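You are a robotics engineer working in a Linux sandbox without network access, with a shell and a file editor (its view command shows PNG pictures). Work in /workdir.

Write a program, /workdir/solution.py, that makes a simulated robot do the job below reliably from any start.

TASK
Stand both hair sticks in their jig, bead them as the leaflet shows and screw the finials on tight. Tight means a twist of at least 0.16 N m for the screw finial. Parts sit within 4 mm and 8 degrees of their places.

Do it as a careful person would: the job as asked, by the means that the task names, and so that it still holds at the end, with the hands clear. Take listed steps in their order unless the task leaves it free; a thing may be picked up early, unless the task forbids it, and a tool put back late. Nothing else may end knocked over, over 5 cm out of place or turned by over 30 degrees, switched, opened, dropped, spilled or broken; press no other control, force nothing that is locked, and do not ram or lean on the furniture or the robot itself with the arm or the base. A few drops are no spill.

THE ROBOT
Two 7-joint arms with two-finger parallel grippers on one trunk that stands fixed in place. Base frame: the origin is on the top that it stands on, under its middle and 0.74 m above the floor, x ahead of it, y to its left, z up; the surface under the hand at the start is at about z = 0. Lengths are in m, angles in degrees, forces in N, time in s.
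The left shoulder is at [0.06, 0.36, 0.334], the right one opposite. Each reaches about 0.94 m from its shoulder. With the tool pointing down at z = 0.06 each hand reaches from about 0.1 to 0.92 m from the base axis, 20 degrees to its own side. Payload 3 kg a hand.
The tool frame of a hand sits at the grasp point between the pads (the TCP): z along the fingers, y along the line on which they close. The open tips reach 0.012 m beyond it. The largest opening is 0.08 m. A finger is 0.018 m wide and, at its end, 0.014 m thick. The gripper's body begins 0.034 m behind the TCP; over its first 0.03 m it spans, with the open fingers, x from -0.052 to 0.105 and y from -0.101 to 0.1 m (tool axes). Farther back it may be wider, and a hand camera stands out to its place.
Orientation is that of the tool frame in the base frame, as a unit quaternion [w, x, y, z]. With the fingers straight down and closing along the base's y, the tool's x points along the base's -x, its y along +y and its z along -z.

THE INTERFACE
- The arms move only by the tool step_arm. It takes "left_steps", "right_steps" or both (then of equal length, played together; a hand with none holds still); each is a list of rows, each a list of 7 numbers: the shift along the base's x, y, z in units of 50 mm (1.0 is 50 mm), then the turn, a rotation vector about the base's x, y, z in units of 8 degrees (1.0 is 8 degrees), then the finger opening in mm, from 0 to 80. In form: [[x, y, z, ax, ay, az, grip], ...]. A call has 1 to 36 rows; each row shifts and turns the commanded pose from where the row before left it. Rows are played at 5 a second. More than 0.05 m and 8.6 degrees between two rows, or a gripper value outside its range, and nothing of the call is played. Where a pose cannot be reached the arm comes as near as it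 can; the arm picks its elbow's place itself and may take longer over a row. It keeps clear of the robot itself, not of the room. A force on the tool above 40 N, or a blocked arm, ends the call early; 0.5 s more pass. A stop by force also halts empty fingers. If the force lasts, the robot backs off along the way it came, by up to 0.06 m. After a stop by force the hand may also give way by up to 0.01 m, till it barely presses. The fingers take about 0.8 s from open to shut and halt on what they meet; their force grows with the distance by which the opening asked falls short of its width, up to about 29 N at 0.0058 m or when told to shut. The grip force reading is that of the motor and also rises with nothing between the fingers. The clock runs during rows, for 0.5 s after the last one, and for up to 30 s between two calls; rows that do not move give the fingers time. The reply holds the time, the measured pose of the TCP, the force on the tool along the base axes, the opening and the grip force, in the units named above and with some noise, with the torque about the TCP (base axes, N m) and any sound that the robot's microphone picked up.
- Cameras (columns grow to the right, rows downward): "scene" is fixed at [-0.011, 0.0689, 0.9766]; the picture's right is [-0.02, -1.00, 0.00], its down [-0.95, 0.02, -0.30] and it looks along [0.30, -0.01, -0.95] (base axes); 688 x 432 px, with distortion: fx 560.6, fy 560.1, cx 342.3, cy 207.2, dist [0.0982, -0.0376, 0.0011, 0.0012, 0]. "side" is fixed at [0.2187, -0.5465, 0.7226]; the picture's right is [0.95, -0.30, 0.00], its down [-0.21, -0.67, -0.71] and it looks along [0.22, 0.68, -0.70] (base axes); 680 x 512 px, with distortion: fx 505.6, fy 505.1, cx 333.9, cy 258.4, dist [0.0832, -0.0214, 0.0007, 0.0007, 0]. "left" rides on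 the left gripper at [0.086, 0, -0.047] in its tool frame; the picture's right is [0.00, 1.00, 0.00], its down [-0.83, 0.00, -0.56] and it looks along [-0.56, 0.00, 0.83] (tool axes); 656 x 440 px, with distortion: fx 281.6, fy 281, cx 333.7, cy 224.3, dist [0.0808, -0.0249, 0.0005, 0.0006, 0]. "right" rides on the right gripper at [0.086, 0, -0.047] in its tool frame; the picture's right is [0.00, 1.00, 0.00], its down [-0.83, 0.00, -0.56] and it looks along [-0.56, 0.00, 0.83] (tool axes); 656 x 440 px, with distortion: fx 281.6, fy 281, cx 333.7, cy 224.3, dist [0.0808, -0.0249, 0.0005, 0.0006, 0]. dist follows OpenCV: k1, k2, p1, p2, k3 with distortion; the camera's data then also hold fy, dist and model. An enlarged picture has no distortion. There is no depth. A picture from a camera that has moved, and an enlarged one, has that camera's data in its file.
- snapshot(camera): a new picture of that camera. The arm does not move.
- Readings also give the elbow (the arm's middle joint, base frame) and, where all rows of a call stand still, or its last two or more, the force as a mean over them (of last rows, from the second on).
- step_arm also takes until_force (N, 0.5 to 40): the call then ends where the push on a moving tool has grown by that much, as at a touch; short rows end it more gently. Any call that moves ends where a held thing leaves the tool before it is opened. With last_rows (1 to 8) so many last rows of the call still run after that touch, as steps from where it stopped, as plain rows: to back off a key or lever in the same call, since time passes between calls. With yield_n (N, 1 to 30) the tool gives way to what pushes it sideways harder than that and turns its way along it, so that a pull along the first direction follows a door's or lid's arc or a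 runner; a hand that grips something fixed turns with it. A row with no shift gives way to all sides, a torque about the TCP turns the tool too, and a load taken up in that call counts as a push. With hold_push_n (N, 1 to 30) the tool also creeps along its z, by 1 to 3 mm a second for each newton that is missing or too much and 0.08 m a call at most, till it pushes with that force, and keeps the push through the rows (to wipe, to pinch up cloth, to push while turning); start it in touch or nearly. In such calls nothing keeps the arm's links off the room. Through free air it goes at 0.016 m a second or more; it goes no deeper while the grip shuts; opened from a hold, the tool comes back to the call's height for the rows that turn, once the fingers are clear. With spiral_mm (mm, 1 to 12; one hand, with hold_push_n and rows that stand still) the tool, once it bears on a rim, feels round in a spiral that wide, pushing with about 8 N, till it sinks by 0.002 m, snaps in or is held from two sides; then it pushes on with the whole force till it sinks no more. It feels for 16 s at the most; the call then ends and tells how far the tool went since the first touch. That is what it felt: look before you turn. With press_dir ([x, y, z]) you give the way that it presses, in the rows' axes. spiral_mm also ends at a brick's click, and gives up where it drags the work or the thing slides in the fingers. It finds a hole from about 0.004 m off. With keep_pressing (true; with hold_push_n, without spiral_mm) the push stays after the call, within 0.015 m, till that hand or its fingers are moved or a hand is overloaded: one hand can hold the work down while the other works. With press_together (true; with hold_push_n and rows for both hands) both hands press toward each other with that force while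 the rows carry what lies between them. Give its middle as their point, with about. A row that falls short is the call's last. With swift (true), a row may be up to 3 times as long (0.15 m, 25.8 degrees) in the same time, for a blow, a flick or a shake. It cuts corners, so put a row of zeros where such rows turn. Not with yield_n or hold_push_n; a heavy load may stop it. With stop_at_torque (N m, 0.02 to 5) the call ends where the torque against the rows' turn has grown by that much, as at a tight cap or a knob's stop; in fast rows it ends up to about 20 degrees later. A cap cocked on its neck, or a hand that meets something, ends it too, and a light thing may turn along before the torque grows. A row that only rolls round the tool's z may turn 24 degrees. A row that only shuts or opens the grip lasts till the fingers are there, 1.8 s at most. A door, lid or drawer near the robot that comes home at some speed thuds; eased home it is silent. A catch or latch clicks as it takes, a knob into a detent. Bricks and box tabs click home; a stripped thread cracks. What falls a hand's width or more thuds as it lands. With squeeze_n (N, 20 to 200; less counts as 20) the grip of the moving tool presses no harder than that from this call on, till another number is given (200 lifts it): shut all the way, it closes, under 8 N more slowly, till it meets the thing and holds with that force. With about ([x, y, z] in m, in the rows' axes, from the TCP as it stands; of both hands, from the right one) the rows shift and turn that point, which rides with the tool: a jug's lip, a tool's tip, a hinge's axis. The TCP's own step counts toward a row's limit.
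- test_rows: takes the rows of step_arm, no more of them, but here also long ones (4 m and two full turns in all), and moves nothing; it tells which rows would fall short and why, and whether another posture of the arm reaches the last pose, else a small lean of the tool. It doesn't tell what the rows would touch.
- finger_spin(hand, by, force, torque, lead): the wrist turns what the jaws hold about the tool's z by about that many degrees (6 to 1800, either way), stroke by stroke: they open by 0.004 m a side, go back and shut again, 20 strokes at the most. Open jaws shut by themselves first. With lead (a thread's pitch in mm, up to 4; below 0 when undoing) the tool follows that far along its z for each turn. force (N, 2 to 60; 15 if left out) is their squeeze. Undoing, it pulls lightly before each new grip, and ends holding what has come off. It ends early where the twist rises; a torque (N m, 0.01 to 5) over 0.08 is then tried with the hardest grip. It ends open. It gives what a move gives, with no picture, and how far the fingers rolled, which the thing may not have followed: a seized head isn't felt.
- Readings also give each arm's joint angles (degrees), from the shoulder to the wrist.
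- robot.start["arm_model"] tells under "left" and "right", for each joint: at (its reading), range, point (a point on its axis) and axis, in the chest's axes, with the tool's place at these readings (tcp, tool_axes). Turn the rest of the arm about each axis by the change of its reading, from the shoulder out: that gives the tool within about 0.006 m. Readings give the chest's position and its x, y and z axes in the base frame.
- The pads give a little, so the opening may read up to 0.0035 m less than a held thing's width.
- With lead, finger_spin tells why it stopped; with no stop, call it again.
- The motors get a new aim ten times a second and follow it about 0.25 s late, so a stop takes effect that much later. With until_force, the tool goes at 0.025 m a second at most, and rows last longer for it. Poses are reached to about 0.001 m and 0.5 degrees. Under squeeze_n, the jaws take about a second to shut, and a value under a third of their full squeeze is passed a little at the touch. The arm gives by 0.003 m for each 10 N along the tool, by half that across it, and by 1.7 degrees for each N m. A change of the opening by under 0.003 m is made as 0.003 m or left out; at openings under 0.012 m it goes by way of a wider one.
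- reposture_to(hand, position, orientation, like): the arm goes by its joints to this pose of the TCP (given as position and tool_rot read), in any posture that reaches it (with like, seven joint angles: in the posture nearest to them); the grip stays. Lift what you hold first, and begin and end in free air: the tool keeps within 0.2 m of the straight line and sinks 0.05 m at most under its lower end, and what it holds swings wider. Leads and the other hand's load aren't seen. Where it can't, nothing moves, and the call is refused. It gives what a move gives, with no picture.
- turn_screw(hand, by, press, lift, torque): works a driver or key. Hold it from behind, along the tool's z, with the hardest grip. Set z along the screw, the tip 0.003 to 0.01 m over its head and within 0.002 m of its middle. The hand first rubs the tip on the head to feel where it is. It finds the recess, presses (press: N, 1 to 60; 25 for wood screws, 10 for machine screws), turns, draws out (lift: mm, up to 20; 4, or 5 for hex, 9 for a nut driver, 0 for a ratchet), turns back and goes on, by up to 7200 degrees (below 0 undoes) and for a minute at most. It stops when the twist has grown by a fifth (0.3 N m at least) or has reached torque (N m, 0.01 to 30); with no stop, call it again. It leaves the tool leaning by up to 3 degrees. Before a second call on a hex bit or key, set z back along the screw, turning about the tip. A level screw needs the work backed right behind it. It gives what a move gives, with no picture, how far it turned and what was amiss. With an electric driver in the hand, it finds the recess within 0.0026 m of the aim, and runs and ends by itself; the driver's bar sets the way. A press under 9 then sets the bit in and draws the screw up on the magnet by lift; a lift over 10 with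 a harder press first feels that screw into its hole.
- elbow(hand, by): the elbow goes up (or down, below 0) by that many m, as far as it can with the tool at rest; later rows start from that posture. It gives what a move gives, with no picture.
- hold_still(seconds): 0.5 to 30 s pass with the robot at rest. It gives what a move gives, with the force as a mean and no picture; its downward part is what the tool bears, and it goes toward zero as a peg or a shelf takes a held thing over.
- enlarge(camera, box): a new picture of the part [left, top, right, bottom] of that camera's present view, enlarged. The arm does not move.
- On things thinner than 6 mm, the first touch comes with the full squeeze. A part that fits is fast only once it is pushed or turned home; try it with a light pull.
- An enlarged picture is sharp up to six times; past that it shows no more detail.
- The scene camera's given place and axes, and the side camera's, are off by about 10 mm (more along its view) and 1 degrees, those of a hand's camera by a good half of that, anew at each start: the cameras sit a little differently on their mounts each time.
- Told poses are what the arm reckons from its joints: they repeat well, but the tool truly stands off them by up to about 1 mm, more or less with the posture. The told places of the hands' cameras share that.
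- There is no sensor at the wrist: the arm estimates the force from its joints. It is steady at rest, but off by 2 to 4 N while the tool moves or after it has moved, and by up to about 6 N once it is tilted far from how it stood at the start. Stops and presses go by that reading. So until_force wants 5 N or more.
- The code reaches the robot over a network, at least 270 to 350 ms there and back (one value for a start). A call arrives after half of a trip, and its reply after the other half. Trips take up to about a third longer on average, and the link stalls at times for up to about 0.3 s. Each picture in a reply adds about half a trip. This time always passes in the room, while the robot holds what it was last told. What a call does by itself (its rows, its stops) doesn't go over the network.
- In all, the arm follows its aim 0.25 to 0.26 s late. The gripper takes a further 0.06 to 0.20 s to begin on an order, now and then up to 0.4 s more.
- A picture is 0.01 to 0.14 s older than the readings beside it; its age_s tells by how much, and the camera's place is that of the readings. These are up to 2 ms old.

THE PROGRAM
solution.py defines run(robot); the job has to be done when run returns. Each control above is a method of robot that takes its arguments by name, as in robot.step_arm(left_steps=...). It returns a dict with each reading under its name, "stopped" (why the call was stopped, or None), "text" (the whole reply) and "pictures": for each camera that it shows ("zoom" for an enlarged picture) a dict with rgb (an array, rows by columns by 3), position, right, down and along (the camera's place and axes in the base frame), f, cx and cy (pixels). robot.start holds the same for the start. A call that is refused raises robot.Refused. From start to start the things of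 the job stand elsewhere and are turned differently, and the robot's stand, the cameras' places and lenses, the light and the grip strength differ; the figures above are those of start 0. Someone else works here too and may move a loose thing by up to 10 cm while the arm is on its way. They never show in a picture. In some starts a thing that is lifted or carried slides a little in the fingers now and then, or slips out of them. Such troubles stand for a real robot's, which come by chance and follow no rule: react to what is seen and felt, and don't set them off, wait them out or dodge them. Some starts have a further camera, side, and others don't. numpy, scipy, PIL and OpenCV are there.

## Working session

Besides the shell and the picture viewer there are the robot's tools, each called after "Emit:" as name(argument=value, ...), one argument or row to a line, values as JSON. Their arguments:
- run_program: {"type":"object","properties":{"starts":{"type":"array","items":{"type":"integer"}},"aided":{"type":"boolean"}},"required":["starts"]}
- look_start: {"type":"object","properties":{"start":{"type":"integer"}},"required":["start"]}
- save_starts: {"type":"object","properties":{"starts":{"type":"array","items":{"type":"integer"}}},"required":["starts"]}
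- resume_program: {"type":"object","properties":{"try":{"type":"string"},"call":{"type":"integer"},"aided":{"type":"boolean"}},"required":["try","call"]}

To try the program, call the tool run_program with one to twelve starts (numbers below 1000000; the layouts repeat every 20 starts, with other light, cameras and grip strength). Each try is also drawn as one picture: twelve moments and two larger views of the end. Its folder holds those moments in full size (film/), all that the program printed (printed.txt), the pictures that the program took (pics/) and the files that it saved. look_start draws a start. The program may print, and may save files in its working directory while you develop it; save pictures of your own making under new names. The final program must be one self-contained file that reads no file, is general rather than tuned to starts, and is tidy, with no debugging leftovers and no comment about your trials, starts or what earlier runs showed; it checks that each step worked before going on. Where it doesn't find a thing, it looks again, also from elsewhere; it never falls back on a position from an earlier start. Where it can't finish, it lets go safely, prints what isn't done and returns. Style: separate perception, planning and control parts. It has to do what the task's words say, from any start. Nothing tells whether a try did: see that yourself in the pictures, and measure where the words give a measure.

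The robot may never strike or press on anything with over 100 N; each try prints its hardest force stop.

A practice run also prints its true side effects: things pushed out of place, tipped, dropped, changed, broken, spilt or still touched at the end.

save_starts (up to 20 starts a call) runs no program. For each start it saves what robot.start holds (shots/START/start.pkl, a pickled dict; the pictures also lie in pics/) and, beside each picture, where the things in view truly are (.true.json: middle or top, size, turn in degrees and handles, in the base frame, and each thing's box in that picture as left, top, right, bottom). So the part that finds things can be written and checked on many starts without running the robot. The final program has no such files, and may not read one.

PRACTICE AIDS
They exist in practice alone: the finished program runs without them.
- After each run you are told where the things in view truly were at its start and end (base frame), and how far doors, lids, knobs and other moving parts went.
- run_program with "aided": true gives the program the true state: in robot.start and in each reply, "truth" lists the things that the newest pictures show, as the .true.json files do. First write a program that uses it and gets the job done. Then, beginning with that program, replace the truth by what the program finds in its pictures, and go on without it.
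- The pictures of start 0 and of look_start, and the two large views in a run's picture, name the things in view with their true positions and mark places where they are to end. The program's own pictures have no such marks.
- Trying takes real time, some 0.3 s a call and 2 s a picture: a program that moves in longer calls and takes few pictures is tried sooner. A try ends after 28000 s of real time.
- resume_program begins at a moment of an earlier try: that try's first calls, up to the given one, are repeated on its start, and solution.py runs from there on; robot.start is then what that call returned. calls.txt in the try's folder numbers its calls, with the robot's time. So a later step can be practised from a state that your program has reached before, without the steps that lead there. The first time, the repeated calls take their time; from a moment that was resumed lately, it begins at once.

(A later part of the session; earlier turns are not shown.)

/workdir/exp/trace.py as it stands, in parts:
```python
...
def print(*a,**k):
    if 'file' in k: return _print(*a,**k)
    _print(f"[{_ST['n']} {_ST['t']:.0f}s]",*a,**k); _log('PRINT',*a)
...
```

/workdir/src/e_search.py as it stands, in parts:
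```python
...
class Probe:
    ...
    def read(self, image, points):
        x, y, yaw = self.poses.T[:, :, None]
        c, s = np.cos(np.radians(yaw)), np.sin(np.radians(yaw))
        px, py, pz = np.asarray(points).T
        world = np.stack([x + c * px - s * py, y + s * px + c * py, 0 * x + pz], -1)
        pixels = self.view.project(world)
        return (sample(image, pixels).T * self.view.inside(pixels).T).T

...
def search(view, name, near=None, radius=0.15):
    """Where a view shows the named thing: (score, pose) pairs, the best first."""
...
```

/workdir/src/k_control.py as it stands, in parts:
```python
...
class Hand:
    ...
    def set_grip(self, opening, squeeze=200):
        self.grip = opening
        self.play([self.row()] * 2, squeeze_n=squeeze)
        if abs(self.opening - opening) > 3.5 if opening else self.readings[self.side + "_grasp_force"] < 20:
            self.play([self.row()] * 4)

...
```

View /workdir/tmp/m.png

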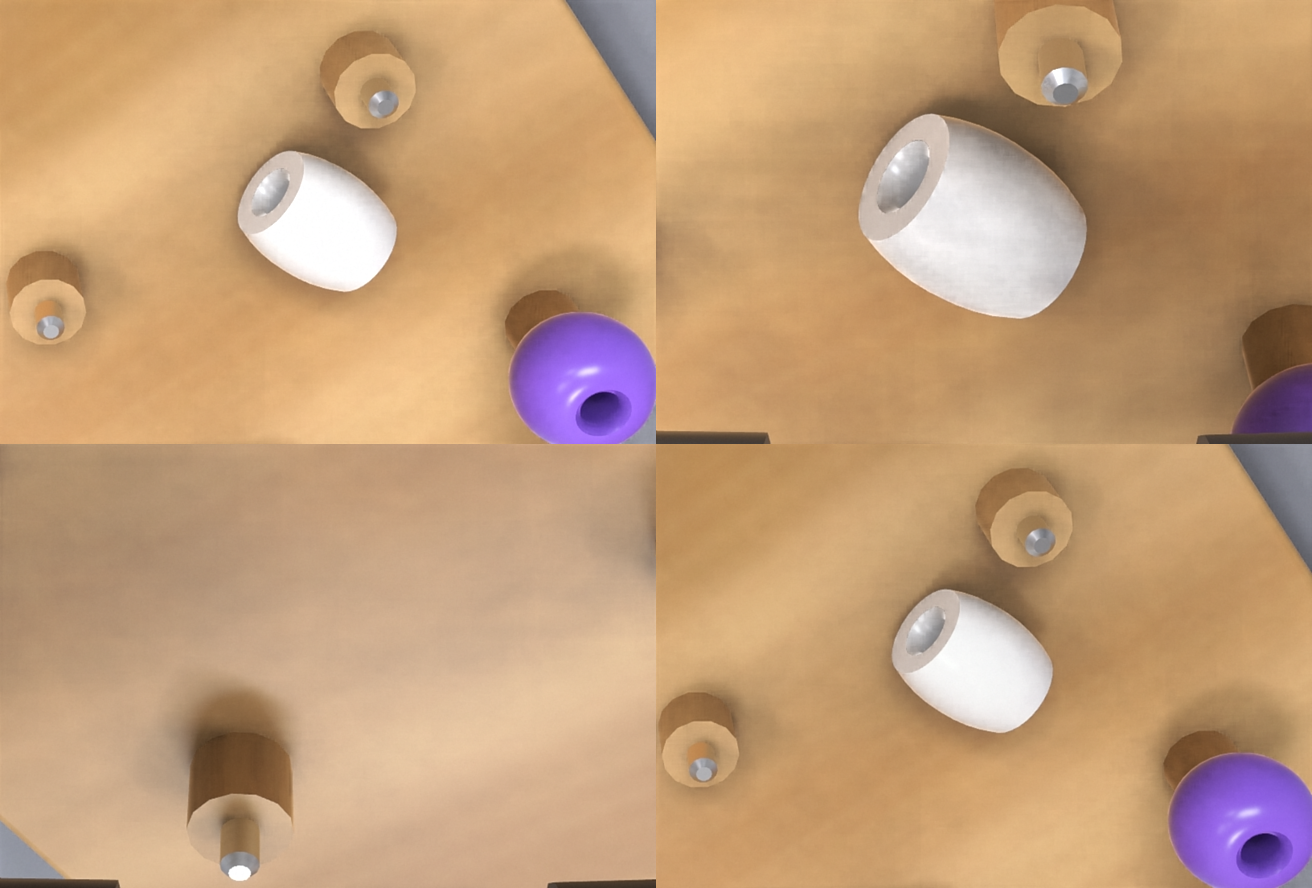

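```bash
cd /workdir && sed -n 140,303p src/j_ways.py
```

```text
        ways = []
        for side in SIDES:
            tools = [viewpoint(point, distance, heading, elevation) for heading in headings for elevation in elevations]
            options = [side_by_side(tool, apart) for tool in tools
                       if self.planner.sees(side, tool, [point], Planner.RESTING)]
            ways.append(self.best(side, options, self.change(side)))
        return cheapest(ways)

    def to_watch(self, slot, other_way):
        """Two places from which a hand sees the other one's stick over its slot, best along the jig."""
        side, other, postures = OTHER[other_way.side], self.planner.arms[other_way.side], [other_way.joints]
        for pose in other_way.poses[1:]:
            postures += list(other.solve(pose.p, pose.rot, postures[-1])[0])
        marks = slot.p + np.outer((0.003, 0.03, 0.06), UP)
        options, extra = [], []
        for heading, elevation, distance in itertools.product(range(10, 360, 20), (32, 47, 130, 145), (0.26, 0.34)):
            poses = side_by_side(viewpoint(marks[1], distance, heading, elevation), 0.09)
            if all(self.planner.sees(side, pose, marks, postures[:2]) for pose in poses):
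                options.append(poses)
                extra.append(2 * np.cos(np.radians(heading)) ** 2 + 3 * distance)
        return cheapest(self.rate(side, options, extra, np.array(postures)))

    def to_take(self, side, grasps, extra=0.0, hover=0.09):
        return self.rate(side, [[tool.shifted(UP * hover), tool] for tool in grasps], extra)

    def to_stand(self, side, held, slot, dearest=BARRED):
        """From over a slot down into it and away from the stick again, such that the other hand can watch."""
        options = []
        for yaw in (0, 180):
            tool = slot @ Pose.flat(0, 0, yaw) @ held.inverse()
            home = tool.shifted(-UP * SLOT_DEPTH)
            options.append([tool.shifted(UP * 0.025), tool, home, home.shifted(-0.035 * home.z)])
        ways = sorted(self.rate(side, options), key=lambda way: way.cost)
        return next((way for way in ways if way.cost < dearest and self.to_watch(slot, way)), None)

    def stick_takes(self, sticks, grasps):
        """All ways to take one of the sticks, the best first, each with its stick and grasp."""
        found = []
        for side in SIDES:
            choices = [(stick, grasp, stick_grasp(stick, grasp, details))
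                       for stick, details in ((stick, self.bench.details(stick)) for stick in sticks) for grasp in grasps]
            choices = [choice for choice in choices if choice[2]]
            ways = self.to_take(side, [tool for *_, tool in choices], [grasp.cost for _, grasp, _ in choices])
            found += [(way, stick, grasp) for way, (stick, grasp, _) in zip(ways, choices) if way.cost < BARRED]
        return sorted(found, key=lambda take: take[0].cost)

    def to_take_for_standing(self, sticks, slot):
        """The way, the stick and the grasp that best get a stick into the slot, or None."""
        best, least, standing = None, 7.0, {}
        for way, stick, grasp in self.stick_takes(sticks, STANDING_GRASPS):
            if way.cost > least:
                break
            held = way.poses[-1].inverse() @ stick
            key = way.side, grasp, abs(held.x[1]) > 0.7
            if key not in standing:
                standing[key] = self.to_stand(way.side, held, slot, least - way.cost)
            if standing[key] and way.cost + standing[key].cost < least:
                best, least = (way, stick, grasp), way.cost + standing[key].cost
        return best

    def free_spots(self, near):
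        """Points of the bare table, those with more room and nearer by first."""
        jig = self.bench.places["jig"].p
        spots = area_points(0.44, 0.8, 0.0, 0.04) + (0.4, jig[1], 0)
        room = np.minimum(self.bench.free_space(spots), cdist(spots, ARM_FEET).min(1) - 0.2)
        return spots[np.argsort(0.1 * np.linalg.norm(spots - near * (1, 1, 0), axis=1) - np.minimum(room, 0.1))]

    def to_lay_for_standing(self, side, held, slot):
        """A way to lay a stick on the table where it can be taken anew and stood."""
        lying = [Pose.flat(*spot[:2], yaw, 7 * MM) @ Pose(-0.11 * EX, np.array([EY, UP, EX]).T)
                 for spot in self.free_spots(slot.p)[:24] for yaw in range(0, 360, 45)]
        lying = [stick for stick in lying
                 if self.bench.free_space(stick(np.outer(np.linspace(0, 0.2, 9), UP)) * (1, 1, 0)).min() > 0.035]
        upright = Pose.flat(0, 0, 0 if abs(held.x[1]) > 0.7 else 90)
        flips = [upright, upright @ Pose.flat(0, 0, 180)]
        tools = [min((stick @ flip @ held.inverse() for flip in flips), key=lambda tool: tool.z[2]) for stick in lying]
        ways = sorted(zip(self.to_take(side, tools), lying), key=lambda pair: pair[0].cost)
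        ways = [(way, stick) for way, stick in ways if way.cost < 3][:30]
        take = self.to_take_for_standing([stick for _, stick in ways], slot)
        return next((way for way, stick in ways if take and stick is take[1]), None)

    def lays(self, side, cargo):
        """Ways to put something on the table just as it was taken, one for each stretch of free spots."""
        for spots in np.array_split(self.free_spots(cargo.grasp.p)[:120], 15):
            tools = [Pose(spot + UP * 0.015, turn(UP, yaw) @ cargo.grasp.rot)
                     for spot in spots for yaw in range(0, 360, 60)]
            room = np.array([self.bench.free_space((tool @ cargo.held)(cargo.hull) * (1, 1, 0)).min() for tool in tools])
            yield cheapest(self.to_take(side, tools, 20 * np.clip(0.05 - room, 0, None) + BARRED * (room < 0.01)))

    def to_lay(self, side, cargo):
        return first_cheap(self.lays(side, cargo), 3)

    def to_lay_for_threading(self, side, cargo, part, tip):
        """A way to put a part on the table where it can be taken anew and brought onto a rod."""
        def with_onward_cost(way):
            pose = way.poses[1] @ cargo.held
            take = self.to_take_part(part, pose.shifted(-UP * pose(cargo.hull)[:, 2].min()), tip)
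            return replace(way, cost=way.cost + (take[0].cost if take else 20))

        return first_cheap(map(with_onward_cost, filter(None, self.lays(side, cargo))), 7)

    def over_rod(self, held, tip):
        """The tool's poses that put a held part's foot on a rod's tip."""
        return [Pose(tip.p, turn(UP, heading)) @ held.inverse() for heading in HEADINGS]

    def to_thread(self, side, held, tip):
        """Two places to look at a rod's tip from, then onto the tip and down the rod."""
        options = [[*peeking(tool, tip.p), tool, tool.shifted(UP * (tip.p[2] - 0.022 - tool.p[2]))]
                   for tool in self.over_rod(held, tip)]
        return self.best(side, options)

    def to_screw(self, side, held, tip, extra=0.0):
        """Two places to look at a rod's tip from, then onto the tip and round it as far as may be."""
        ways = []
        for span in (240, 180, 120, 90, 60):
            options = [[*peeking(tool, tip.p), *orbit(tool.shifted(-UP * STARTED), tip.p, span, ORBIT_STEP)]
                       for tool in self.over_rod(held, tip)]
            ways.append(self.best(side, options, extra + 120 / span))
            if ways[-1] and ways[-1].cost < extra + 2.5:
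                break
        return cheapest(ways)

    def to_take_part(self, part, pose, tip):
        """The best way to take a part such that it can be brought onto a rod, and the part's pose for that."""
        details = self.bench.details(pose)
        onward = self.to_screw if part is FINIAL else self.to_thread
        ends = [pose] if part is FINIAL else [pose, pose.turned(turn(pose.y, 180), pose(part.middle))]
        if abs(pose.z[2]) > 0.97:
            ends = [max(ends, key=lambda end: end.z[2])]
            choices = [(HEADINGS, lean, lean / 20) for lean in LEANS]
            choices += [(range(0, 360, 10), lean, 0.5) for lean in CRAMPED_LEANS]
        else:
            choices = [([heading_of(pose.z) + back], lean, 0.0) for lean in (0, 35, 20, -18, 45) for back in (0, 180)]
        best, least = None, BARRED
        for headings, lean, extra in choices:
            grasps = part_grasps(part, pose, headings, lean, details)
            for side in SIDES:
                take = cheapest(self.to_take(side, grasps, self.change(side) + extra, hover=0.035))
                for end in ends if take else ():
                    held = take.poses[-1].inverse() @ end
                    rest = held.z[2] < 0.4 and take.cost < least and onward(side, held, tip)
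                    if rest and take.cost + rest.cost < least:
                        least = take.cost + rest.cost
                        best = replace(take, cost=least), end
            if least < 3.5:
                break
        return best

    def to_fetch_part(self, part, pose):
        """The best way to take a part anyhow."""
        details = self.bench.details(pose)
        headings = heading_of(pose.z) + np.arange(0, 360, 10)
        grasps = [tool for lean in (0, 20, 35, -14, -20) for tool in part_grasps(part, pose, headings, lean, details)]
        return cheapest(way for side in SIDES for way in self.to_take(side, grasps, hover=0.035))

    def to_tighten(self, tip):
        """A way to screw a finial that sits on a rod's tip, with either hand."""
        ways = []
        for lean in LEANS:
            held = tool_pose(FINIAL.middle + 3 * MM * UP, 0, -lean).inverse()
            ways += [self.to_screw(side, held, tip, self.change(side) + lean / 20) for side in SIDES]
            if cheapest(ways) and cheapest(ways).cost < 2.5:
                break
        return cheapest(ways)
```

```bash
cd /workdir && cat src/a_head.py src/b_geometry.py src/d_view.py src/e_search.py src/ga_eye.py
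```

```text
"""Stand two hair sticks in their jig, bead them as the leaflet shows and screw the finials on."""
import copy
import itertools
from dataclasses import dataclass, replace
from functools import cached_property, partial

import cv2
import numpy as np
from scipy.spatial.distance import cdist
from scipy.spatial.transform import Rotation

SIDES = ("left", "right")
OTHER = {"left": "right", "right": "left"}


# ======================================================================================
# Geometry
# ======================================================================================

EX, EY, UP = np.eye(3)
ORIGIN = np.zeros(3)
MM = 0.001


def unit(v):
    v = np.asarray(v, float)
    return v / np.linalg.norm(v, axis=-1, keepdims=True)


def turn(axis, degrees):
    return Rotation.from_rotvec(unit(axis) * np.radians(degrees)).as_matrix()


def rotvec(rot):
    return Rotation.from_matrix(rot).as_rotvec()


def angle_between(a, b):
    return float(np.degrees(np.arccos(np.clip(unit(a) @ unit(b), -1, 1))))


def turn_onto(a, b):
    """The smallest rotation that takes direction a to direction b."""
    axis = np.cross(unit(a), unit(b))
    return turn(axis, angle_between(a, b)) if np.linalg.norm(axis) > 1e-9 else np.eye(3)


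def heading_of(direction):
    return float(np.degrees(np.arctan2(direction[1], direction[0])))


def wrap(degrees, period=360.0):
    return (degrees + period / 2) % period - period / 2


class Pose:
    """A rigid transform; `a @ b` chains two poses, `a(points)` moves points."""

    def __init__(self, p=(0, 0, 0), rot=None):
        self.p = np.array(p, float)
        self.rot = np.eye(3) if rot is None else np.array(rot, float)

    @staticmethod
    def flat(x, y, yaw, z=0.0):
        return Pose((x, y, z), turn(UP, yaw))

    @staticmethod
    def small(twist):
        """From a shift in mm and a rotation vector in degrees."""
        twist = np.asarray(twist, float)
        return Pose(twist[:3] * MM, Rotation.from_rotvec(np.radians(twist[3:])).as_matrix())

    def __matmul__(self, other):
        return Pose(self.p + self.rot @ other.p, self.rot @ other.rot)

    def __call__(self, points):
        return np.asarray(points, float) @ self.rot.T + self.p

    def inverse(self):
        return Pose(-self.rot.T @ self.p, self.rot.T)

    def shifted(self, step):
        return Pose(self.p + step, self.rot)

    def turned(self, rot, about=None):
        about = self.p if about is None else about
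        return Pose(about + rot @ (self.p - about), rot @ self.rot)

    def toward(self, other, share):
        spin = Rotation.from_rotvec(share * rotvec(other.rot @ self.rot.T)).as_matrix()
        return Pose(self.p + share * (other.p - self.p), spin @ self.rot)

    def gap(self, other):
        """Distance in m and angle in degrees to another pose."""
        return (float(np.linalg.norm(other.p - self.p)),
                float(np.degrees(np.linalg.norm(rotvec(other.rot @ self.rot.T)))))

    @property
    def twist(self):
        """The shift in mm and the rotation vector in degrees."""
        return np.r_[self.p / MM, np.degrees(rotvec(self.rot))]

    @property
    def x(self):
        return self.rot[:, 0]

    @property
    def y(self):
        return self.rot[:, 1]

    @property
    def z(self):
        return self.rot[:, 2]

    @property
    def yaw(self):
        return heading_of(self.x)


def orthonormal(columns):
    u, _, vt = np.linalg.svd(np.array(columns, float).T)
    return u @ vt


# ======================================================================================
# Perception: pictures
# ======================================================================================

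class View:
    """A picture with its lens and the pose of its camera (x right, y down, z along).

    A hand camera's view also has the tool's pose, and boxes in the tool's frame that hide things.
    """

    def __init__(self, picture):
        self.rgb = np.asarray(picture["rgb"])
        self.height, self.width = self.rgb.shape[:2]
        self.pose = Pose(picture["position"],
                         orthonormal([picture["right"], picture["down"], picture["along"]]))
        self.tool, self.boxes = Pose(), np.zeros((0, 2, 3))
        self.f = np.array([picture["f"], picture.get("fy", picture["f"])], float)
        self.centre = np.array([picture["cx"], picture["cy"]], float)
        self.dist = np.array(picture.get("dist", np.zeros(5)), float)
        self.smooth = cv2.GaussianBlur(self.rgb.astype(np.float32), (0, 0), 0.8)
        self.blurred = {}

    def from_tool(self):
        """The same view with the tool's frame as its world."""
        view = copy.copy(self)
        view.pose, view.tool = self.tool.inverse() @ self.pose, Pose()
        return view

    @cached_property
    def logs(self):
        """Log colours, balanced on the grey of the table."""
        logs = np.log(self.smooth + 8)
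        tint = (logs - logs[..., 1:2])[::4, ::4].reshape(-1, 3)
        grey = tint[abs(tint).max(1) < 0.18]
        return logs - (np.median(grey, 0) if len(grey) > 0.05 * len(tint) else 0)

    @cached_property
    def light(self):
        return np.ascontiguousarray(self.logs[..., 1])

    @cached_property
    def chroma(self):
        """Log red over green and log blue over green."""
        return np.ascontiguousarray(self.logs[..., ::2] - self.logs[..., 1:2])

    @cached_property
    def warm(self):
        red, blue = self.chroma.transpose(2, 0, 1)
        return np.clip((red - blue - 0.18) / 0.2, 0, 1)

    @cached_property
    def unlike_wood(self):
        return np.clip(np.linalg.norm(self.chroma - np.float32(COLOURS["wood"]), axis=-1) / 0.5, 0, 1)

    @cached_property
    def thin(self):
        """0 to 1: how much a pixel differs from its surroundings, as those of a stick do."""
        return np.clip(np.linalg.norm(self.logs - cv2.GaussianBlur(self.logs, (0, 0), 8), axis=-1) / 0.5, 0, 1)

    def slopes(self, blur):
        """The products xx, xy and yy of the colours' slopes, at a blur given in pixels."""
        blur = round(max(blur, 1.0), 1)
        if blur not in self.blurred:
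            soft = cv2.GaussianBlur(self.smooth, (0, 0), blur)
            dx, dy = (cv2.Sobel(soft, -1, *order) * (blur / 3.2) for order in ((1, 0), (0, 1)))
            self.blurred[blur] = np.float32(np.stack([(dx * dx).sum(-1), (dx * dy).sum(-1), (dy * dy).sum(-1)], -1))
        return self.blurred[blur]

    def hides(self, points):
        """Which points lie behind the hand."""
        eye, local = self.tool.inverse()(self.pose.p), self.tool.inverse()(points)
        cuts = (self.boxes - eye) / (local - eye + 1e-12)[:, None, None]
        enter, leave = cuts.min(2).max(-1), cuts.max(2).min(-1)
        return ((enter < leave) & (enter < 1) & (leave > 0)).any(-1)

    def project(self, points):
        local = self.pose.inverse()(points)
        depth = np.maximum(local[..., 2], 1e-4)
        x, y = local[..., 0] / depth, local[..., 1] / depth
        k1, k2, p1, p2, k3 = self.dist
        r2 = np.minimum(x * x + y * y, 2.5)
        radial = 1 + r2 * (k1 + r2 * (k2 + r2 * k3))
        bent = np.stack([x * radial + 2 * p1 * x * y + p2 * (r2 + 2 * x * x),
                         y * radial + p1 * (r2 + 2 * y * y) + 2 * p2 * x * y], -1)
        return bent * self.f + self.centre

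    def rays(self, pixels):
        pixels = np.asarray(pixels, float)
        plain = ((pixels - self.centre) / self.f).reshape(-1, 1, 2)
        plain = cv2.undistortPoints(plain, np.eye(3), self.dist).reshape(pixels.shape)
        return unit(np.concatenate([plain, np.ones(plain.shape[:-1] + (1,))], -1) @ self.pose.rot.T)

    def at_height(self, pixels, z):
        rays = self.rays(pixels)
        return self.pose.p + rays * ((z - self.pose.p[2]) / rays[..., 2:])

    def inside(self, pixels, margin=0):
        return ((pixels[..., 0] >= margin) & (pixels[..., 0] <= self.width - 1 - margin)
                & (pixels[..., 1] >= margin) & (pixels[..., 1] <= self.height - 1 - margin))

    def scale(self, point):
        """Pixels per metre at a point."""
        return self.f[0] / max(float((np.asarray(point) - self.pose.p) @ self.pose.z), 1e-3)


def sample(image, pixels):
    """Bilinear values of an image at an array of pixel positions."""
    flat = np.asarray(pixels, np.float32).reshape(-1, 2)
    pad = -len(flat) % 1024
    grid = np.concatenate([flat, np.zeros((pad, 2), np.float32)]).reshape(-1, 1024, 2)
    values = cv2.remap(image, grid, None, cv2.INTER_LINEAR, borderMode=cv2.BORDER_REPLICATE)
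    values = values.reshape((-1,) + image.shape[2:])[:len(flat)]
    return values.reshape(pixels.shape[:-1] + image.shape[2:])


# ======================================================================================
# Perception: searching a picture for the larger things
# ======================================================================================

def area_points(length, width, z, step=14 * MM):
    xs = np.linspace(-length / 2, length / 2, int(length / step) + 1)
    ys = np.linspace(-width / 2, width / 2, int(width / step) + 1)
    return np.array([(x, y, z) for x in xs for y in ys])


def border_points(length, width, z, step=14 * MM):
    points = area_points(length, width, z, step)
    return points[(abs(points[:, 0]) > length / 2 - 1e-6) | (abs(points[:, 1]) > width / 2 - 1e-6)]


class Probe:
    """Reads a view's colour cues at the points of a thing, for many flat poses at once."""

    def __init__(self, view, poses):
        self.view = view
        self.poses = poses

    def read(self, image, points):
        x, y, yaw = self.poses.T[:, :, None]
        c, s = np.cos(np.radians(yaw)), np.sin(np.radians(yaw))
        px, py, pz = np.asarray(points).T
        world = np.stack([x + c * px - s * py, y + s * px + c * py, 0 * x + pz], -1)
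        pixels = self.view.project(world)
        return (sample(image, pixels).T * self.view.inside(pixels).T).T

    def warm(self, points):
        return self.read(self.view.warm, points)

    def darker(self, points, *neighbours):
        """0 to 1 for each point: how much darker it is than all its neighbours."""
        around = np.min([self.read(self.view.light, beside) for beside in neighbours], 0)
        here = self.read(self.view.light, points)
        return np.clip((around - here) / 0.4, 0, 1) * (here > 0)

    def streak(self, points, beside):
        """0 to 1 for each point: how unlike it is to what lies on its two sides, which are alike."""
        here, left, right = (self.read(self.view.logs, points + side * beside) for side in (0, -1, 1))
        unlike = np.minimum(np.linalg.norm(here - left, axis=-1), np.linalg.norm(here - right, axis=-1))
        tints = (left - right)[..., 0] - (left - right)[..., 2]
        return np.clip(unlike / 0.45, 0, 1) * np.clip(1.5 - abs(tints) / 0.25, 0, 1) * (here[..., 0] > 0)

    def plate(self, length, width, height):
        """-1 to 1: wood inside the outline of a block and none round it."""
        inner = np.concatenate([area_points(length - 8 * MM, width - 8 * MM, height),
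                                border_points(length - 8 * MM, width - 8 * MM, height)])
        outer = border_points(length + 12 * MM, width + 12 * MM, 0.0)
        round_it = np.minimum(self.warm(outer), self.warm(outer + UP * height))
        return self.warm(inner).mean(-1) - round_it.mean(-1)


def jig_score(probe):
    slots = np.array([(side * SLOT_PITCH / 2, 0, JIG_HEIGHT) for side in (-1, 1)])
    dark = probe.darker(slots, *(slots + 11 * MM * way for way in (EX, -EX, EY, -EY)))
    return 0.7 * probe.plate(JIG_LENGTH, JIG_WIDTH, JIG_HEIGHT) + 0.3 * dark.mean(-1)


def board_score(probe):
    beads = np.sort(probe.read(probe.view.unlike_wood, PEGS + 7 * MM * UP), -1)[:, -3:]
    return 0.85 * probe.plate(BOARD_WIDTH, BOARD_LENGTH, BOARD_HEIGHT) + 0.15 * beads.mean(-1)


def rest_score(probe):
    blades = np.array([(x, y, 26) for x in range(-66, 30, 12) for y in (-25, 25)]) * MM
    dark = probe.darker(blades, blades + 12 * MM * EY, blades - 12 * MM * EY)
    return 0.7 * probe.plate(REST_LENGTH, REST_WIDTH, REST_HEIGHT) + 0.3 * dark.mean(-1)


def stick_score(probe):
    """The pose is that of the stick's middle, with x toward the rod."""
    def line(first, last):
        return np.array([(x, 0, 15) for x in range(first, last + 1, 8)]) * MM

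    blade, rod, beside = line(-84, 12), line(28, 84), 9 * MM * EY
    gold = probe.streak(rod, beside / 2) * probe.warm(rod)
    beyond = probe.streak(np.r_[line(-110, -102), line(102, 110)], beside)
    return 0.5 * probe.streak(blade, beside).mean(-1) + 0.3 * gold.mean(-1) + 0.2 * (1 - beyond.mean(-1))


def on_leaflet(marks):
    """Points of the leaflet's frame from places on its sheet (mm right of the middle, mm up)."""
    across, up = np.array(marks, float).T * MM
    lean = np.radians(LEAFLET_LEAN)
    return np.stack([across, up * np.sin(lean), 6 * MM + up * np.cos(lean)], -1)


def leaflet_score(probe):
    drawings = on_leaflet([(140, 65), (157, 65), (175, 65), (-133, 128), (-56, 125), (24, 125), (-83, 34)])
    blank = on_leaflet([(157, 35), (157, 95), (80, 15), (80, 120), (-55, 70), (-110, 70), (0, 70)])
    foot = [(x, 0) for x in range(-190, 191, 38)]
    edge = probe.darker(on_leaflet(np.add(foot, (0, -9))), on_leaflet(np.add(foot, (0, 12))))
    return 0.7 * (probe.warm(drawings).mean(-1) - probe.warm(blank).mean(-1)) + 0.3 * edge.mean(-1)


@dataclass
class Search:
    """How to search for a thing: `anchor` is a point of it that shows in the view's `cue`."""
    score: object
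    anchor: np.ndarray
    yaws: range
    least: float
    cue: str = "warm"
    step: float = 10 * MM


SURE = 0.87
SEARCHES = {"jig": Search(jig_score, UP * JIG_HEIGHT, range(0, 180, 12), 0.8),
            "board": Search(board_score, UP * BOARD_HEIGHT, range(0, 180, 12), 0.8),
            "rest": Search(rest_score, UP * REST_HEIGHT, range(0, 180, 12), 0.8),
            "stick": Search(stick_score, np.array([0, 0, 15 * MM]), range(0, 180, 4), 0.74, "thin", 3 * MM),
            "leaflet": Search(leaflet_score, on_leaflet([(157, 65)])[0], range(-126, -53, 2), 0.72)}


def search(view, name, near=None, radius=0.15):
    """Where a view shows the named thing: (score, pose) pairs, the best first."""
    how = SEARCHES[name]
    score = how.score
    spots = area_points(0.9, 2.0, how.anchor[2], how.step) + (0.3, 0.1, 0)
    pixels = view.project(spots)
    spots = spots[view.inside(pixels) & (sample(getattr(view, how.cue), pixels) > 0.5)]
    poses = np.concatenate([np.c_[(spots - turn(UP, yaw) @ how.anchor)[:, :2], np.full(len(spots), yaw)]
                            for yaw in how.yaws])
    if near is not None:
        poses = poses[np.linalg.norm(poses[:, :2] - near[:2], axis=1) < radius]
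    if not len(poses):
        return []
    scores = np.concatenate([score(Probe(view, part)) for part in np.array_split(poses, len(poses) // 4000 + 1)])
    steps = np.array(list(itertools.product(range(-2, 3), repeat=3)), float)
    found = []
    for _ in range(5):
        seed = poses[np.argmax(scores)]
        scores[np.linalg.norm(poses[:, :2] - seed[:2], axis=1) < 0.03] = -1
        best = np.array([seed, seed + (0, 0, 180)])
        for size in (4.0, 2.0, 1.0):
            tried = (best[:, None] + steps * (size * MM, size * MM, size)).reshape(-1, 3)
            values = score(Probe(view, tried))
            best = tried[np.argsort(-values)[:4]]
        pose = Pose.flat(*best[0])
        if values.max() > how.least and all(pose.gap(other)[0] > 0.02 for _, other in found):
            found.append((float(values.max()), pose))
    return sorted(found, key=lambda pair: -pair[0])


# ======================================================================================
# Perception: a hand's camera
# ======================================================================================

TOLD_MOUNT = Pose((0.0858, 0, -0.0474), turn(EY, -34.22) @ turn(UP, 90))


class Eye:
    """Takes a hand camera's pictures and places them by where the camera truly sits on the hand."""

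    def __init__(self, robot, hand):
        self.robot, self.hand = robot, hand
        self.lens = View(robot.start["pictures"][hand.side])
        self.offset = self.lens.pose.p - (hand.pose @ TOLD_MOUNT).p
        self.mount = TOLD_MOUNT
        self.calibrated = False

    def placed(self, picture):
        view = View(picture)
        view.tool = view.pose.shifted(-self.offset) @ TOLD_MOUNT.inverse()
        view.pose = view.tool @ self.mount
        view.boxes = hand_boxes(self.hand.opening)
        return view

    def look(self):
        return self.placed(self.robot.snapshot(camera=self.hand.side)["pictures"][self.hand.side])

    def zoom(self, points, margin=0.0):
        """An enlarged picture that holds the given points and a margin round them."""
        self.lens.pose = self.hand.pose @ self.mount
        corners = np.array(list(itertools.product((-margin, margin), repeat=3)))
        pixels = self.lens.project((np.atleast_2d(points)[:, None] + corners).reshape(-1, 3))
        size = np.array([self.lens.width, self.lens.height], float)
        pixels = np.clip(pixels, 0, size)
        half = size * np.clip((np.ptp(pixels, axis=0) / size).max(), 1 / 6, 1) / 2
        middle = np.clip((pixels.min(0) + pixels.max(0)) / 2, half, size - half)
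        box = [int(round(v)) for v in (*(middle - half), *(middle + half))]
        return self.placed(self.robot.enlarge(camera=self.hand.side, box=box)["pictures"]["zoom"])

    def sight_pads(self, view, fingers):
        view = view.from_tool()
        view.boxes = view.boxes[:0]
        return view, pads(min(self.hand.opening, 80.0), fingers)

    def find_pads(self):
        """Roughly places the camera on the hand, by both pads in one picture."""
        self.mount = TOLD_MOUNT
        sightings = [self.sight_pads(self.zoom(self.hand.pose(pads(self.hand.opening).points), 14 * MM), (-1, 1))]
        rough = scan(sightings, Pose(), grid((0, 16, 1.3), (1, 16, 1.3), (2, 16, 1.3)), blur=0.7)
        fit = fit_outline(sightings, rough, (3, 3, 3, 0.3, 0.3, 0.3), reaches=(5, 3, 2))
        self.mount = fit.pose.inverse() @ self.mount

    def study_pads(self):
        """A close picture of each pad."""
        return [self.sight_pads(self.zoom(self.hand.pose(pads(self.hand.opening, [finger]).points), 4 * MM), [finger])
                for finger in (-1, 1)]

    def settle_mount(self, sightings):
        """Finely places the camera on the hand, by close pictures of the pads at several openings."""
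        fit = fit_outline(sightings, Pose(), (3, 3, 3, 1.5, 1.5, 1.5), reaches=(14, 9, 5, 3, 2))
        self.mount = fit.pose.inverse() @ self.mount
        self.calibrated = fit.support > 0.8
        return fit
```

```bash
cd /workdir && cat src/h_arm.py src/i_planner.py; awk 'length>120{print FILENAME": "FNR": "length}' src/*.py; python3 -m pyflakes --version; python3 -m pycodestyle --version
```

```text
# ======================================================================================
# Planning: the arms' kinematics and the room they may use
# ======================================================================================

# Balls (x, y, z, radius in the tool frame) that cover the wrist, the palm, its rear box and the camera.
HAND_BALLS = MM * np.array(
    [(0, 0, z, 48) for z in (-225, -195, -165, -140)] + [(0, 62, -132, 32), (0, -85, -112, 20)]
    + [(0, y, -86, 28) for y in np.linspace(-76, 76, 7)]
    + [(x, y, -46, 12) for x in (-8, 8) for y in np.linspace(-90, 90, 14)]
    + [(-43, y, z, 11.5) for y in (-7, 7) for z in (-53, -72)]
    + [(55, 0, -84, 12), (94.5, -11, -66, 19.5), (94.5, 11, -66, 19.5)])
# Balls that cover an arm's base, with the wider berth that the robot gives it.
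BASE_BALLS = MM * np.array([(0, 0, z, 88) for z in (10, 45, 80, 115, 145)]
                           + [(0, 0, 190, 80), (0, 0, 240, 62), (-40, -45, 0, 75), (-40, 45, 0, 75), (-70, 0, 30, 90)])
ARM_FEET = np.array([(0.04, 0.36, 0), (0.04, -0.36, 0)])
NO_LOAD = np.zeros((0, 4))


class ArmModel:
    """Kinematics of one arm, for many joint vectors (degrees) at once."""

    def __init__(self, model, chest):
        self.home = np.array(model["at"], float)
        self.low, self.high = np.array(model["range"], float).T
        self.points = chest(model["point"])
        self.axes = unit(np.array(model["axis"], float) @ chest.rot.T)
        self.home_tool = chest @ Pose(model["tcp"], orthonormal(model["tool_axes"]))
        self.cross = np.array([np.cross(np.eye(3), axis) for axis in self.axes])

    def links(self, joints):
        """Rotation and shift of each of the seven links, from the model's own posture."""
        angles = np.radians(np.atleast_2d(joints) - self.home)[:, :, None, None]
        spins = np.eye(3) + np.sin(angles) * self.cross + (1 - np.cos(angles)) * (self.cross @ self.cross)
        offsets = self.points - np.einsum("nkij,kj->nki", spins, self.points)
        rots, shifts = [spins[:, 0]], [offsets[:, 0]]
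        for k in range(1, 7):
            shifts.append(shifts[-1] + np.einsum("nij,nj->ni", rots[-1], offsets[:, k]))
            rots.append(rots[-1] @ spins[:, k])
        return np.stack(rots, 1), np.stack(shifts, 1)

    def tools(self, joints):
        rots, shifts = self.links(joints)
        return shifts[:, 6] + rots[:, 6] @ self.home_tool.p, rots[:, 6] @ self.home_tool.rot

    def tool(self, joints):
        place, rot = self.tools(joints)
        return Pose(place[0], rot[0])

    def hops(self, start, goal):
        """Postures on a straight joint move, so near to each other that the tool swings out little."""
        if np.all(abs(goal - start) <= (50, 40, 50, 50, 70, 70, 130)):
            places = self.tools(np.linspace(start, goal, 9))[0]
            swing = np.linalg.norm(places - np.linspace(places[0], places[-1], 9), axis=1).max()
            if swing < 0.08 and places[:, 2].min() > places[[0, -1], 2].min() - 0.03:
                return [goal]
        return self.hops(start, (start + goal) / 2) + self.hops((start + goal) / 2, goal)

    def solve(self, place, rot, seeds, rounds=40, keep=1.0):
        """Joints near each seed that put the tool at a pose, and which of them get there."""
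        joints = np.array(np.atleast_2d(seeds), float)
        low, high = self.low + keep, self.high - keep
        for _ in range(rounds):
            rots, shifts = self.links(joints)
            now = shifts[:, 6] + rots[:, 6] @ self.home_tool.p
            spin = Rotation.from_matrix(rot @ (rots[:, 6] @ self.home_tool.rot).transpose(0, 2, 1))
            error = np.concatenate([place - now, 0.3 * spin.as_rotvec()], 1)
            miss = np.linalg.norm(error, axis=1)
            if miss.max() < 1e-4:
                break
            axes = np.einsum("nkij,kj->nki", rots, self.axes)
            arms = now[:, None] - shifts - np.einsum("nkij,kj->nki", rots, self.points)
            jacobian = np.concatenate([np.cross(axes, arms), 0.3 * axes], 2)
            for _ in range(2):
                gram = jacobian.transpose(0, 2, 1) @ jacobian + (1e-5 + 0.02 * miss)[:, None, None] * np.eye(6)
                step = (jacobian @ np.linalg.solve(gram, error[:, :, None]))[:, :, 0]
                stuck = ((joints <= low) & (step < 0)) | ((joints >= high) & (step > 0))
                jacobian = jacobian * ~stuck[:, :, None]
            step = np.degrees(step)
            step *= np.minimum(1, 30 / (abs(step).max(1, keepdims=True) + 1e-9))
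            joints = np.clip(joints + step, low, high)
        return joints, miss < 5e-4

    def untwisted(self, joints):
        """The same postures, each with the less twisted of the two settings that its shoulder can have."""
        other = joints.copy()
        other[:, :3] = wrap(joints[:, :3] * (1, -1, 1) + (180, 0, 180))
        better = abs(other[:, [0, 2]]).sum(1) < abs(joints[:, [0, 2]]).sum(1)
        return np.where((better & np.all((self.low + 4 < other) & (other < self.high - 4), 1))[:, None], other, joints)

    @cached_property
    def body(self):
        """Balls that cover the arm: the link (-1 for the base), centre and radius of each."""
        shoulder, elbow, wrist = self.points[[1, 3, 4]]
        upper = shoulder + 0.316 * unit(self.points[2] - shoulder)
        lower = elbow + (wrist - elbow) - self.axes[4] * ((wrist - elbow) @ self.axes[4])
        foot = shoulder * (1, 1, 0)
        balls = [(-1, foot + (x, y, z), radius) for x, y, z, radius in BASE_BALLS]
        balls += [(1, shoulder + side * self.axes[1], 0.068) for side in (-0.065, 0, 0.065)]
        balls += [(2, shoulder + share * (upper - shoulder), 0.07) for share in (0.3, 0.55, 0.8)]
        balls += [(2, elbow + side * self.axes[3], 0.065) for side in (-0.055, 0, 0.055)]
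        balls += [(4, lower + share * (wrist - lower), 0.068) for share in (0.2, 0.4, 0.6, 0.8)]
        balls += [(4, wrist + side * self.axes[5], 0.058) for side in (-0.065, 0, 0.065)]
        balls += [(6, self.home_tool(ball[:3]), ball[3]) for ball in HAND_BALLS]
        return tuple(np.array(column) for column in zip(*balls))

    def balls(self, joints, load=NO_LOAD):
        """Centres and radii of the arm's balls and of those that ride in the tool's frame."""
        link, centre, radius = self.body
        link = np.r_[link, np.full(len(load), 6)]
        centre = np.r_[centre, self.home_tool(load[:, :3])]
        rots, shifts = self.links(joints)
        moved = np.einsum("nkij,kj->nki", rots[:, link], centre) + shifts[:, link]
        return np.where(link[:, None] < 0, centre, moved), np.r_[radius, load[:, 3]], link


class Room:
    """What the arms keep clear of: convex solids, each given by its faces."""

    def __init__(self):
        self.solids = {}
        self.put_box("table", Pose(), (-2, -2, -1), (2, 2, 0))
        self.put_box("mast foot", Pose(), (-0.06, -0.06, 0), (0.06, 0.06, 0.08))
        self.put_box("mast plate", Pose(), (-0.14, -0.04, 0), (0.085, 0.04, 0.13))
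        self.put_box("mast", Pose(), (-0.17, -0.045, 0), (0.0, 0.045, 1.0))

    def put_box(self, name, pose, low, high):
        normals = np.r_[pose.rot.T, -pose.rot.T]
        self.solids[name] = normals, normals @ pose.p + np.r_[high, -np.array(low, float)]

    def put_easel(self, name, pose, width):
        """A card that leans back from its front foot line, which runs along the pose's x."""
        self.put_box(name, pose, (-width / 2, 0, 0), (width / 2, LEAFLET_DEPTH, LEAFLET_HEIGHT))
        normals, offsets = self.solids[name]
        face = pose.rot @ turn(EX, -LEAFLET_LEAN) @ -EY
        self.solids[name] = np.r_[normals, [face]], np.r_[offsets, face @ pose.p]

    def without(self, *names):
        room = copy.copy(self)
        room.solids = {name: solid for name, solid in self.solids.items() if name not in names}
        return room

    def distance(self, points):
        return np.min([(points @ normals.T - offsets).max(-1) for normals, offsets in self.solids.values()], 0)


BARRED = 100.0
HEADINGS = range(0, 360, 30)


def tool_pose(place, heading, tilt):
    """A tool that points down, leaning by `tilt` so that its fingers point toward `heading`.

    Its camera is on the side opposite the heading: below the palm at a positive tilt and above
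    it at a negative one. The fingers close level and across the heading.
    """
    return Pose(place, turn(UP, heading) @ turn(EY, -tilt) @ np.diag([-1.0, 1.0, -1.0]))


def finger_balls(opening):
    reach = opening * MM / 2
    return np.array([(0, side * (reach + out), z, 0.012) for side in (-1, 1)
                     for out, z in ((0.006, 0.001), (0.015, -0.022))])


@dataclass
class Choice:
    """An arm's posture at the start of a stretch of work, and what speaks against it."""
    cost: float
    joints: np.ndarray


class Planner:
    """Picks postures and joint paths that keep off the room, the other arm and the joint limits."""

    RESTING = np.array([0.0, -40.0, 0.0, 115.0, 0.0, 105.0, 0.0])
    ALOOF = 0.018  # the robot does not come nearer to itself

    def __init__(self, start):
        chest = Pose(start["chest position"], orthonormal(start["chest axes"]))
        self.arms = {side: ArmModel(start["arm_model"][side], chest) for side in SIDES}
        self.room = Room()
        self.random = np.random.default_rng(0)
        self.shunned = {side: [] for side in SIDES}

    def other_balls(self, side, other_joints):
        """The balls of the other arm, in one posture or in several."""
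        centres, radii, _ = self.arms[OTHER[side]].balls(other_joints, finger_balls(60))
        return centres.reshape(-1, 3), np.tile(radii, len(centres))

    def sees(self, side, tool, points, other_joints):
        """Whether a hand's camera has a free line of sight to all the points."""
        eye = (tool @ TOLD_MOUNT).p
        lines = np.concatenate([np.linspace(point + 0.06 * unit(eye - point), eye, 30) for point in points])
        others, radii = self.other_balls(side, other_joints)
        return self.room.distance(lines).min() > 0 and (cdist(lines, others) - radii).min() > 0

    def clearance(self, side, joints, other_joints, load=NO_LOAD):
        """For each posture: how far the arm is from the room's things and from the rest of the robot."""
        centres, radii, link = self.arms[side].balls(joints, load)
        moving, root, tip = link >= 2, link <= 1, link >= 4
        tip[np.flatnonzero(tip)[:3]] = False
        own = np.linalg.norm(centres[:, tip, None] - centres[:, None, root], axis=-1) - radii[tip, None] - radii[root]
        others, other_radii = self.other_balls(side, other_joints)
        apart = cdist(centres[:, moving].reshape(-1, 3), others).reshape(len(centres), -1, len(others))
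        robot = np.minimum(own.min((1, 2)), (apart - radii[moving, None] - other_radii).min((1, 2)))
        return np.minimum((self.room.distance(centres[:, moving]) - radii[moving]).min(1), robot - self.ALOOF)

    def strain(self, side, joints, other_joints):
        """What speaks against each posture: nearness to limits, to full stretch and to things."""
        arm = self.arms[side]
        margins = np.minimum(joints - arm.low, arm.high - joints)
        margins[:, 3] = np.minimum(margins[:, 3], joints[:, 3] - 30)
        gaps = self.clearance(side, joints, other_joints)
        strain = (np.clip(1 - margins / 28, 0, None) ** 2).sum(1) * 2 + 3 * np.clip(1 - gaps / 0.03, 0, None) ** 2
        return strain + BARRED * ((margins.min(1) < 2) | (gaps < 2 * MM))

    def oddness(self, side, joints):
        """What speaks against twisted postures, a wrist bent over and postures that gave trouble."""
        twisted = 0.5 * (joints[:, 2] / 90) ** 2 + 0.25 * (joints[:, 4] / 90) ** 2
        shunned = sum(3.0 * (abs(joints - posture).max(1) < 25) for posture in self.shunned[side])
        return twisted + 4 * np.clip((20 - joints[:, 5]) / 20, 0, 1) + shunned

    def rate(self, side, options, joints, other_joints, seeds=14):
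        """For each of several equally long lists of poses: the best way for an arm to follow it."""
        arm = self.arms[side]
        places = np.array([[pose.p for pose in option] for option in options])
        rots = np.array([[pose.rot for pose in option] for option in options])
        best = [Choice(BARRED * 9, self.RESTING) for _ in options]
        index = np.repeat(np.arange(len(options)), seeds)
        tried = self.random.normal(self.RESTING, (60, 35, 55, 25, 55, 35, 90), (len(index), 7))
        tried[::seeds] = joints
        for spread in (30, 15, 0):
            first, good = arm.solve(places[index, 0], rots[index, 0], np.clip(tried, arm.low, arm.high), keep=4)
            index, first = index[good], arm.untwisted(first[good])
            if not len(index):
                break
            later, strain = first, self.strain(side, first, other_joints)
            for k in range(1, places.shape[1]):
                later, good = arm.solve(places[index, k], rots[index, k], later, rounds=12, keep=2.5)
                strain = np.maximum(strain, self.strain(side, later, other_joints) + BARRED * ~good)
            travel = abs(first - joints) @ (1, 1, 1, 1, 1, 1, 0.4) / 900
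            for k, cost, posture in zip(index, strain + travel + self.oddness(side, first), first):
                if cost < best[k].cost:
                    best[k] = Choice(float(cost), posture)
            index = np.repeat(np.unique(index), seeds)
            tried = np.array([best[k].joints for k in index]) + self.random.normal(0, spread, (len(index), 7))
        return best

    def path(self, side, start, goal, other_joints, load, direct=True):
        """Postures to pass on straight joint moves from start to goal, or None."""
        arm = self.arms[side]
        gaps = partial(self.clearance, side, other_joints=other_joints, load=load)
        ends = gaps(np.array([start, goal])) - 3 * MM

        def free(a, b, room=0.025):
            postures = np.linspace(a, b, int(abs(b - a).max() / 3) + 2)
            away = abs(postures[:, None] - [start, goal]).max(-1)
            return np.all(gaps(postures) >= np.minimum(room, (ends + away * MM / 3).min(1)))

        if direct and free(start, goal):
            return [goal]
        for spread, count in ((12, 1), (25, 1), (20, 2), (40, 2)):
            shares = np.arange(1, count + 1)[:, None] / (count + 1)
            vias = start + shares * (goal - start) + self.random.normal(0, spread, (300, count, 7))
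            vias += self.random.uniform(0, 0.8, (300, 1, 1)) * (self.RESTING - vias) * (0, 1, 1, 1, 1, 1, 0)
            vias = np.clip(vias, arm.low + 4, arm.high - 4)
            roomy = gaps(vias.reshape(-1, 7)).reshape(-1, count).min(1) > 0.03
            routes = [np.r_[[start], via, [goal]] for via in vias[roomy]]
            routes.sort(key=lambda route: np.linalg.norm(np.diff(route, axis=0), axis=1).sum())
            for route in routes[:60]:
                if all(map(free, route, route[1:])):
                    return list(route[1:])
        return self.explore(arm, start, goal, partial(free, room=0.015))

    def explore(self, arm, start, goal, free):
        """A winding path, from two trees of free moves that grow toward each other, or None."""
        trees = [[start]], [[goal]]
        for k in range(3000):
            aim = self.random.normal((start + goal + self.RESTING) / 3, 50)
            aim, branches = np.clip(aim, arm.low + 4, arm.high - 4), []
            for tree, stride in zip(trees[::1 - k % 2 * 2], (self.random.uniform(5, 40), 360)):
                branch = tree[np.argmin(cdist([aim], [branch[-1] for branch in tree]))]
                aim = branch[-1] + (aim - branch[-1]) * min(1, stride / (np.linalg.norm(aim - branch[-1]) + 1e-9))
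                if not free(branch[-1], aim):
                    break
                tree.append(branch + [aim])
                branches.append(tree[-1])
            else:
                out, back = branches[::1 - k % 2 * 2]
                return shortened(out + back[-2::-1], free)[1:]
        return None


def shortened(route, free):
    """A route without the postures that it can do without."""
    if len(route) < 3:
        return route
    ahead = next((k for k in range(len(route) - 1, 1, -1) if free(route[0], route[k])), 1)
    return [route[0]] + shortened(route[ahead:], free)
src/g_shapes.py: 123: 122
src/gb_find.py: 96: 124
src/gb_find.py: 173: 122
src/ib_bench.py: 40: 123
src/j_ways.py: 30: 124
src/j_ways.py: 98: 121
src/j_ways.py: 180: 122
src/j_ways.py: 226: 121
src/m_job.py: 307: 121
python3.13: No module named pyflakes
python3.13: No module named pycodestyle
```

```bash
cd /workdir && python3 - <<'E'
import re,glob
for d in sorted(glob.glob('runs/02[5678]_*')):
    try: L=open(d+'/trace.txt').read().split('\n')
    except: continue
    cur=None; out=[]; full=0
    for l in L:
        if '=====' in l:
            cur={'tw':[],'gf':[]} if 'screw the' in l else None
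            if cur is not None: out.append(cur)
        m=re.search(r'take/set_grip.* gf ([\d.]+)',l)
        if m: full=max(full,float(m[1]))
        if cur is None: continue
        m=re.search(r'let_go (-?[\d.]+)',l)
        if m: cur['tw'].append(float(m[1]))
        m=re.search(r'drive/set_grip.* gf ([\d.]+)',l)
        if m: cur['gf'].append(float(m[1]))
    if out: print(d[5:].ljust(13),'full %.0f'%full,' | '.join('gf %.0f n %d firm %d top %s'%(max(c['gf'] or [0]),len(c['tw']),sum(t>0.075 for t in c['tw']),sorted(c['tw'])[::-1][:4]) for c in out))
E
```

```text
026_start61   full 32 gf 32 n 0 firm 0 top [] | gf 32 n 0 firm 0 top []
026_start62   full 42 gf 32 n 0 firm 0 top [] | gf 34 n 0 firm 0 top []
026_start64   full 44 gf 31 n 0 firm 0 top [] | gf 31 n 0 firm 0 top []
026_start65   full 36 gf 37 n 0 firm 0 top [] | gf 36 n 0 firm 0 top []
026_start66   full 33 gf 33 n 0 firm 0 top [] | gf 32 n 0 firm 0 top []
026_start70   full 31 gf 32 n 0 firm 0 top [] | gf 31 n 0 firm 0 top []
026_start73   full 43 gf 33 n 0 firm 0 top [] | gf 35 n 0 firm 0 top []
026_start76   full 44 gf 30 n 0 firm 0 top [] | gf 31 n 0 firm 0 top []
026_start77   full 35 gf 35 n 0 firm 0 top [] | gf 34 n 0 firm 0 top []
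027_start80   full 28 gf 28 n 0 firm 0 top [] | gf 27 n 0 firm 0 top []
027_start83   full 33 gf 33 n 0 firm 0 top []
027_start86   full 32 gf 32 n 0 firm 0 top [] | gf 32 n 0 firm 0 top []
027_start92   full 31 gf 30 n 0 firm 0 top [] | gf 31 n 0 firm 0 top []
027_start94   full 31 gf 31 n 0 firm 0 top [] | gf 30 n 0 firm 0 top []
027_start95   full 30 gf 31 n 0 firm 0 top []
027_start98   full 44 gf 31 n 0 firm 0 top [] | gf 30 n 0 firm 0 top []
027_start99   full 44 gf 31 n 0 firm 0 top [] | gf 31 n 0 firm 0 top []
028_start101  full 26 gf 26 n 0 firm 0 top [] | gf 26 n 0 firm 0 top []
028_start104  full 26 gf 27 n 0 firm 0 top [] | gf 26 n 0 firm 0 top []
028_start106  full 45 gf 30 n 0 firm 0 top [] | gf 31 n 0 firm 0 top []
028_start110  full 34 gf 34 n 0 firm 0 top [] | gf 33 n 0 firm 0 top []
028_start80   full 28 gf 28 n 0 firm 0 top [] | gf 27 n 0 firm 0 top []
028_start83   full 34 gf 33 n 0 firm 0 top [] | gf 34 n 0 firm 0 top []
028_start87   full 41 gf 34 n 0 firm 0 top [] | gf 33 n 0 firm 0 top []
028_start88   full 42 gf 33 n 0 firm 0 top [] | gf 34 n 0 firm 0 top []
028_start89   full 40 gf 33 n 0 firm 0 top [] | gf 33 n 0 firm 0 top []
028_start91   full 45 gf 30 n 0 firm 0 top [] | gf 31 n 0 firm 0 top []
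028_start92   full 30 gf 30 n 0 firm 0 top [] | gf 31 n 0 firm 0 top []
```

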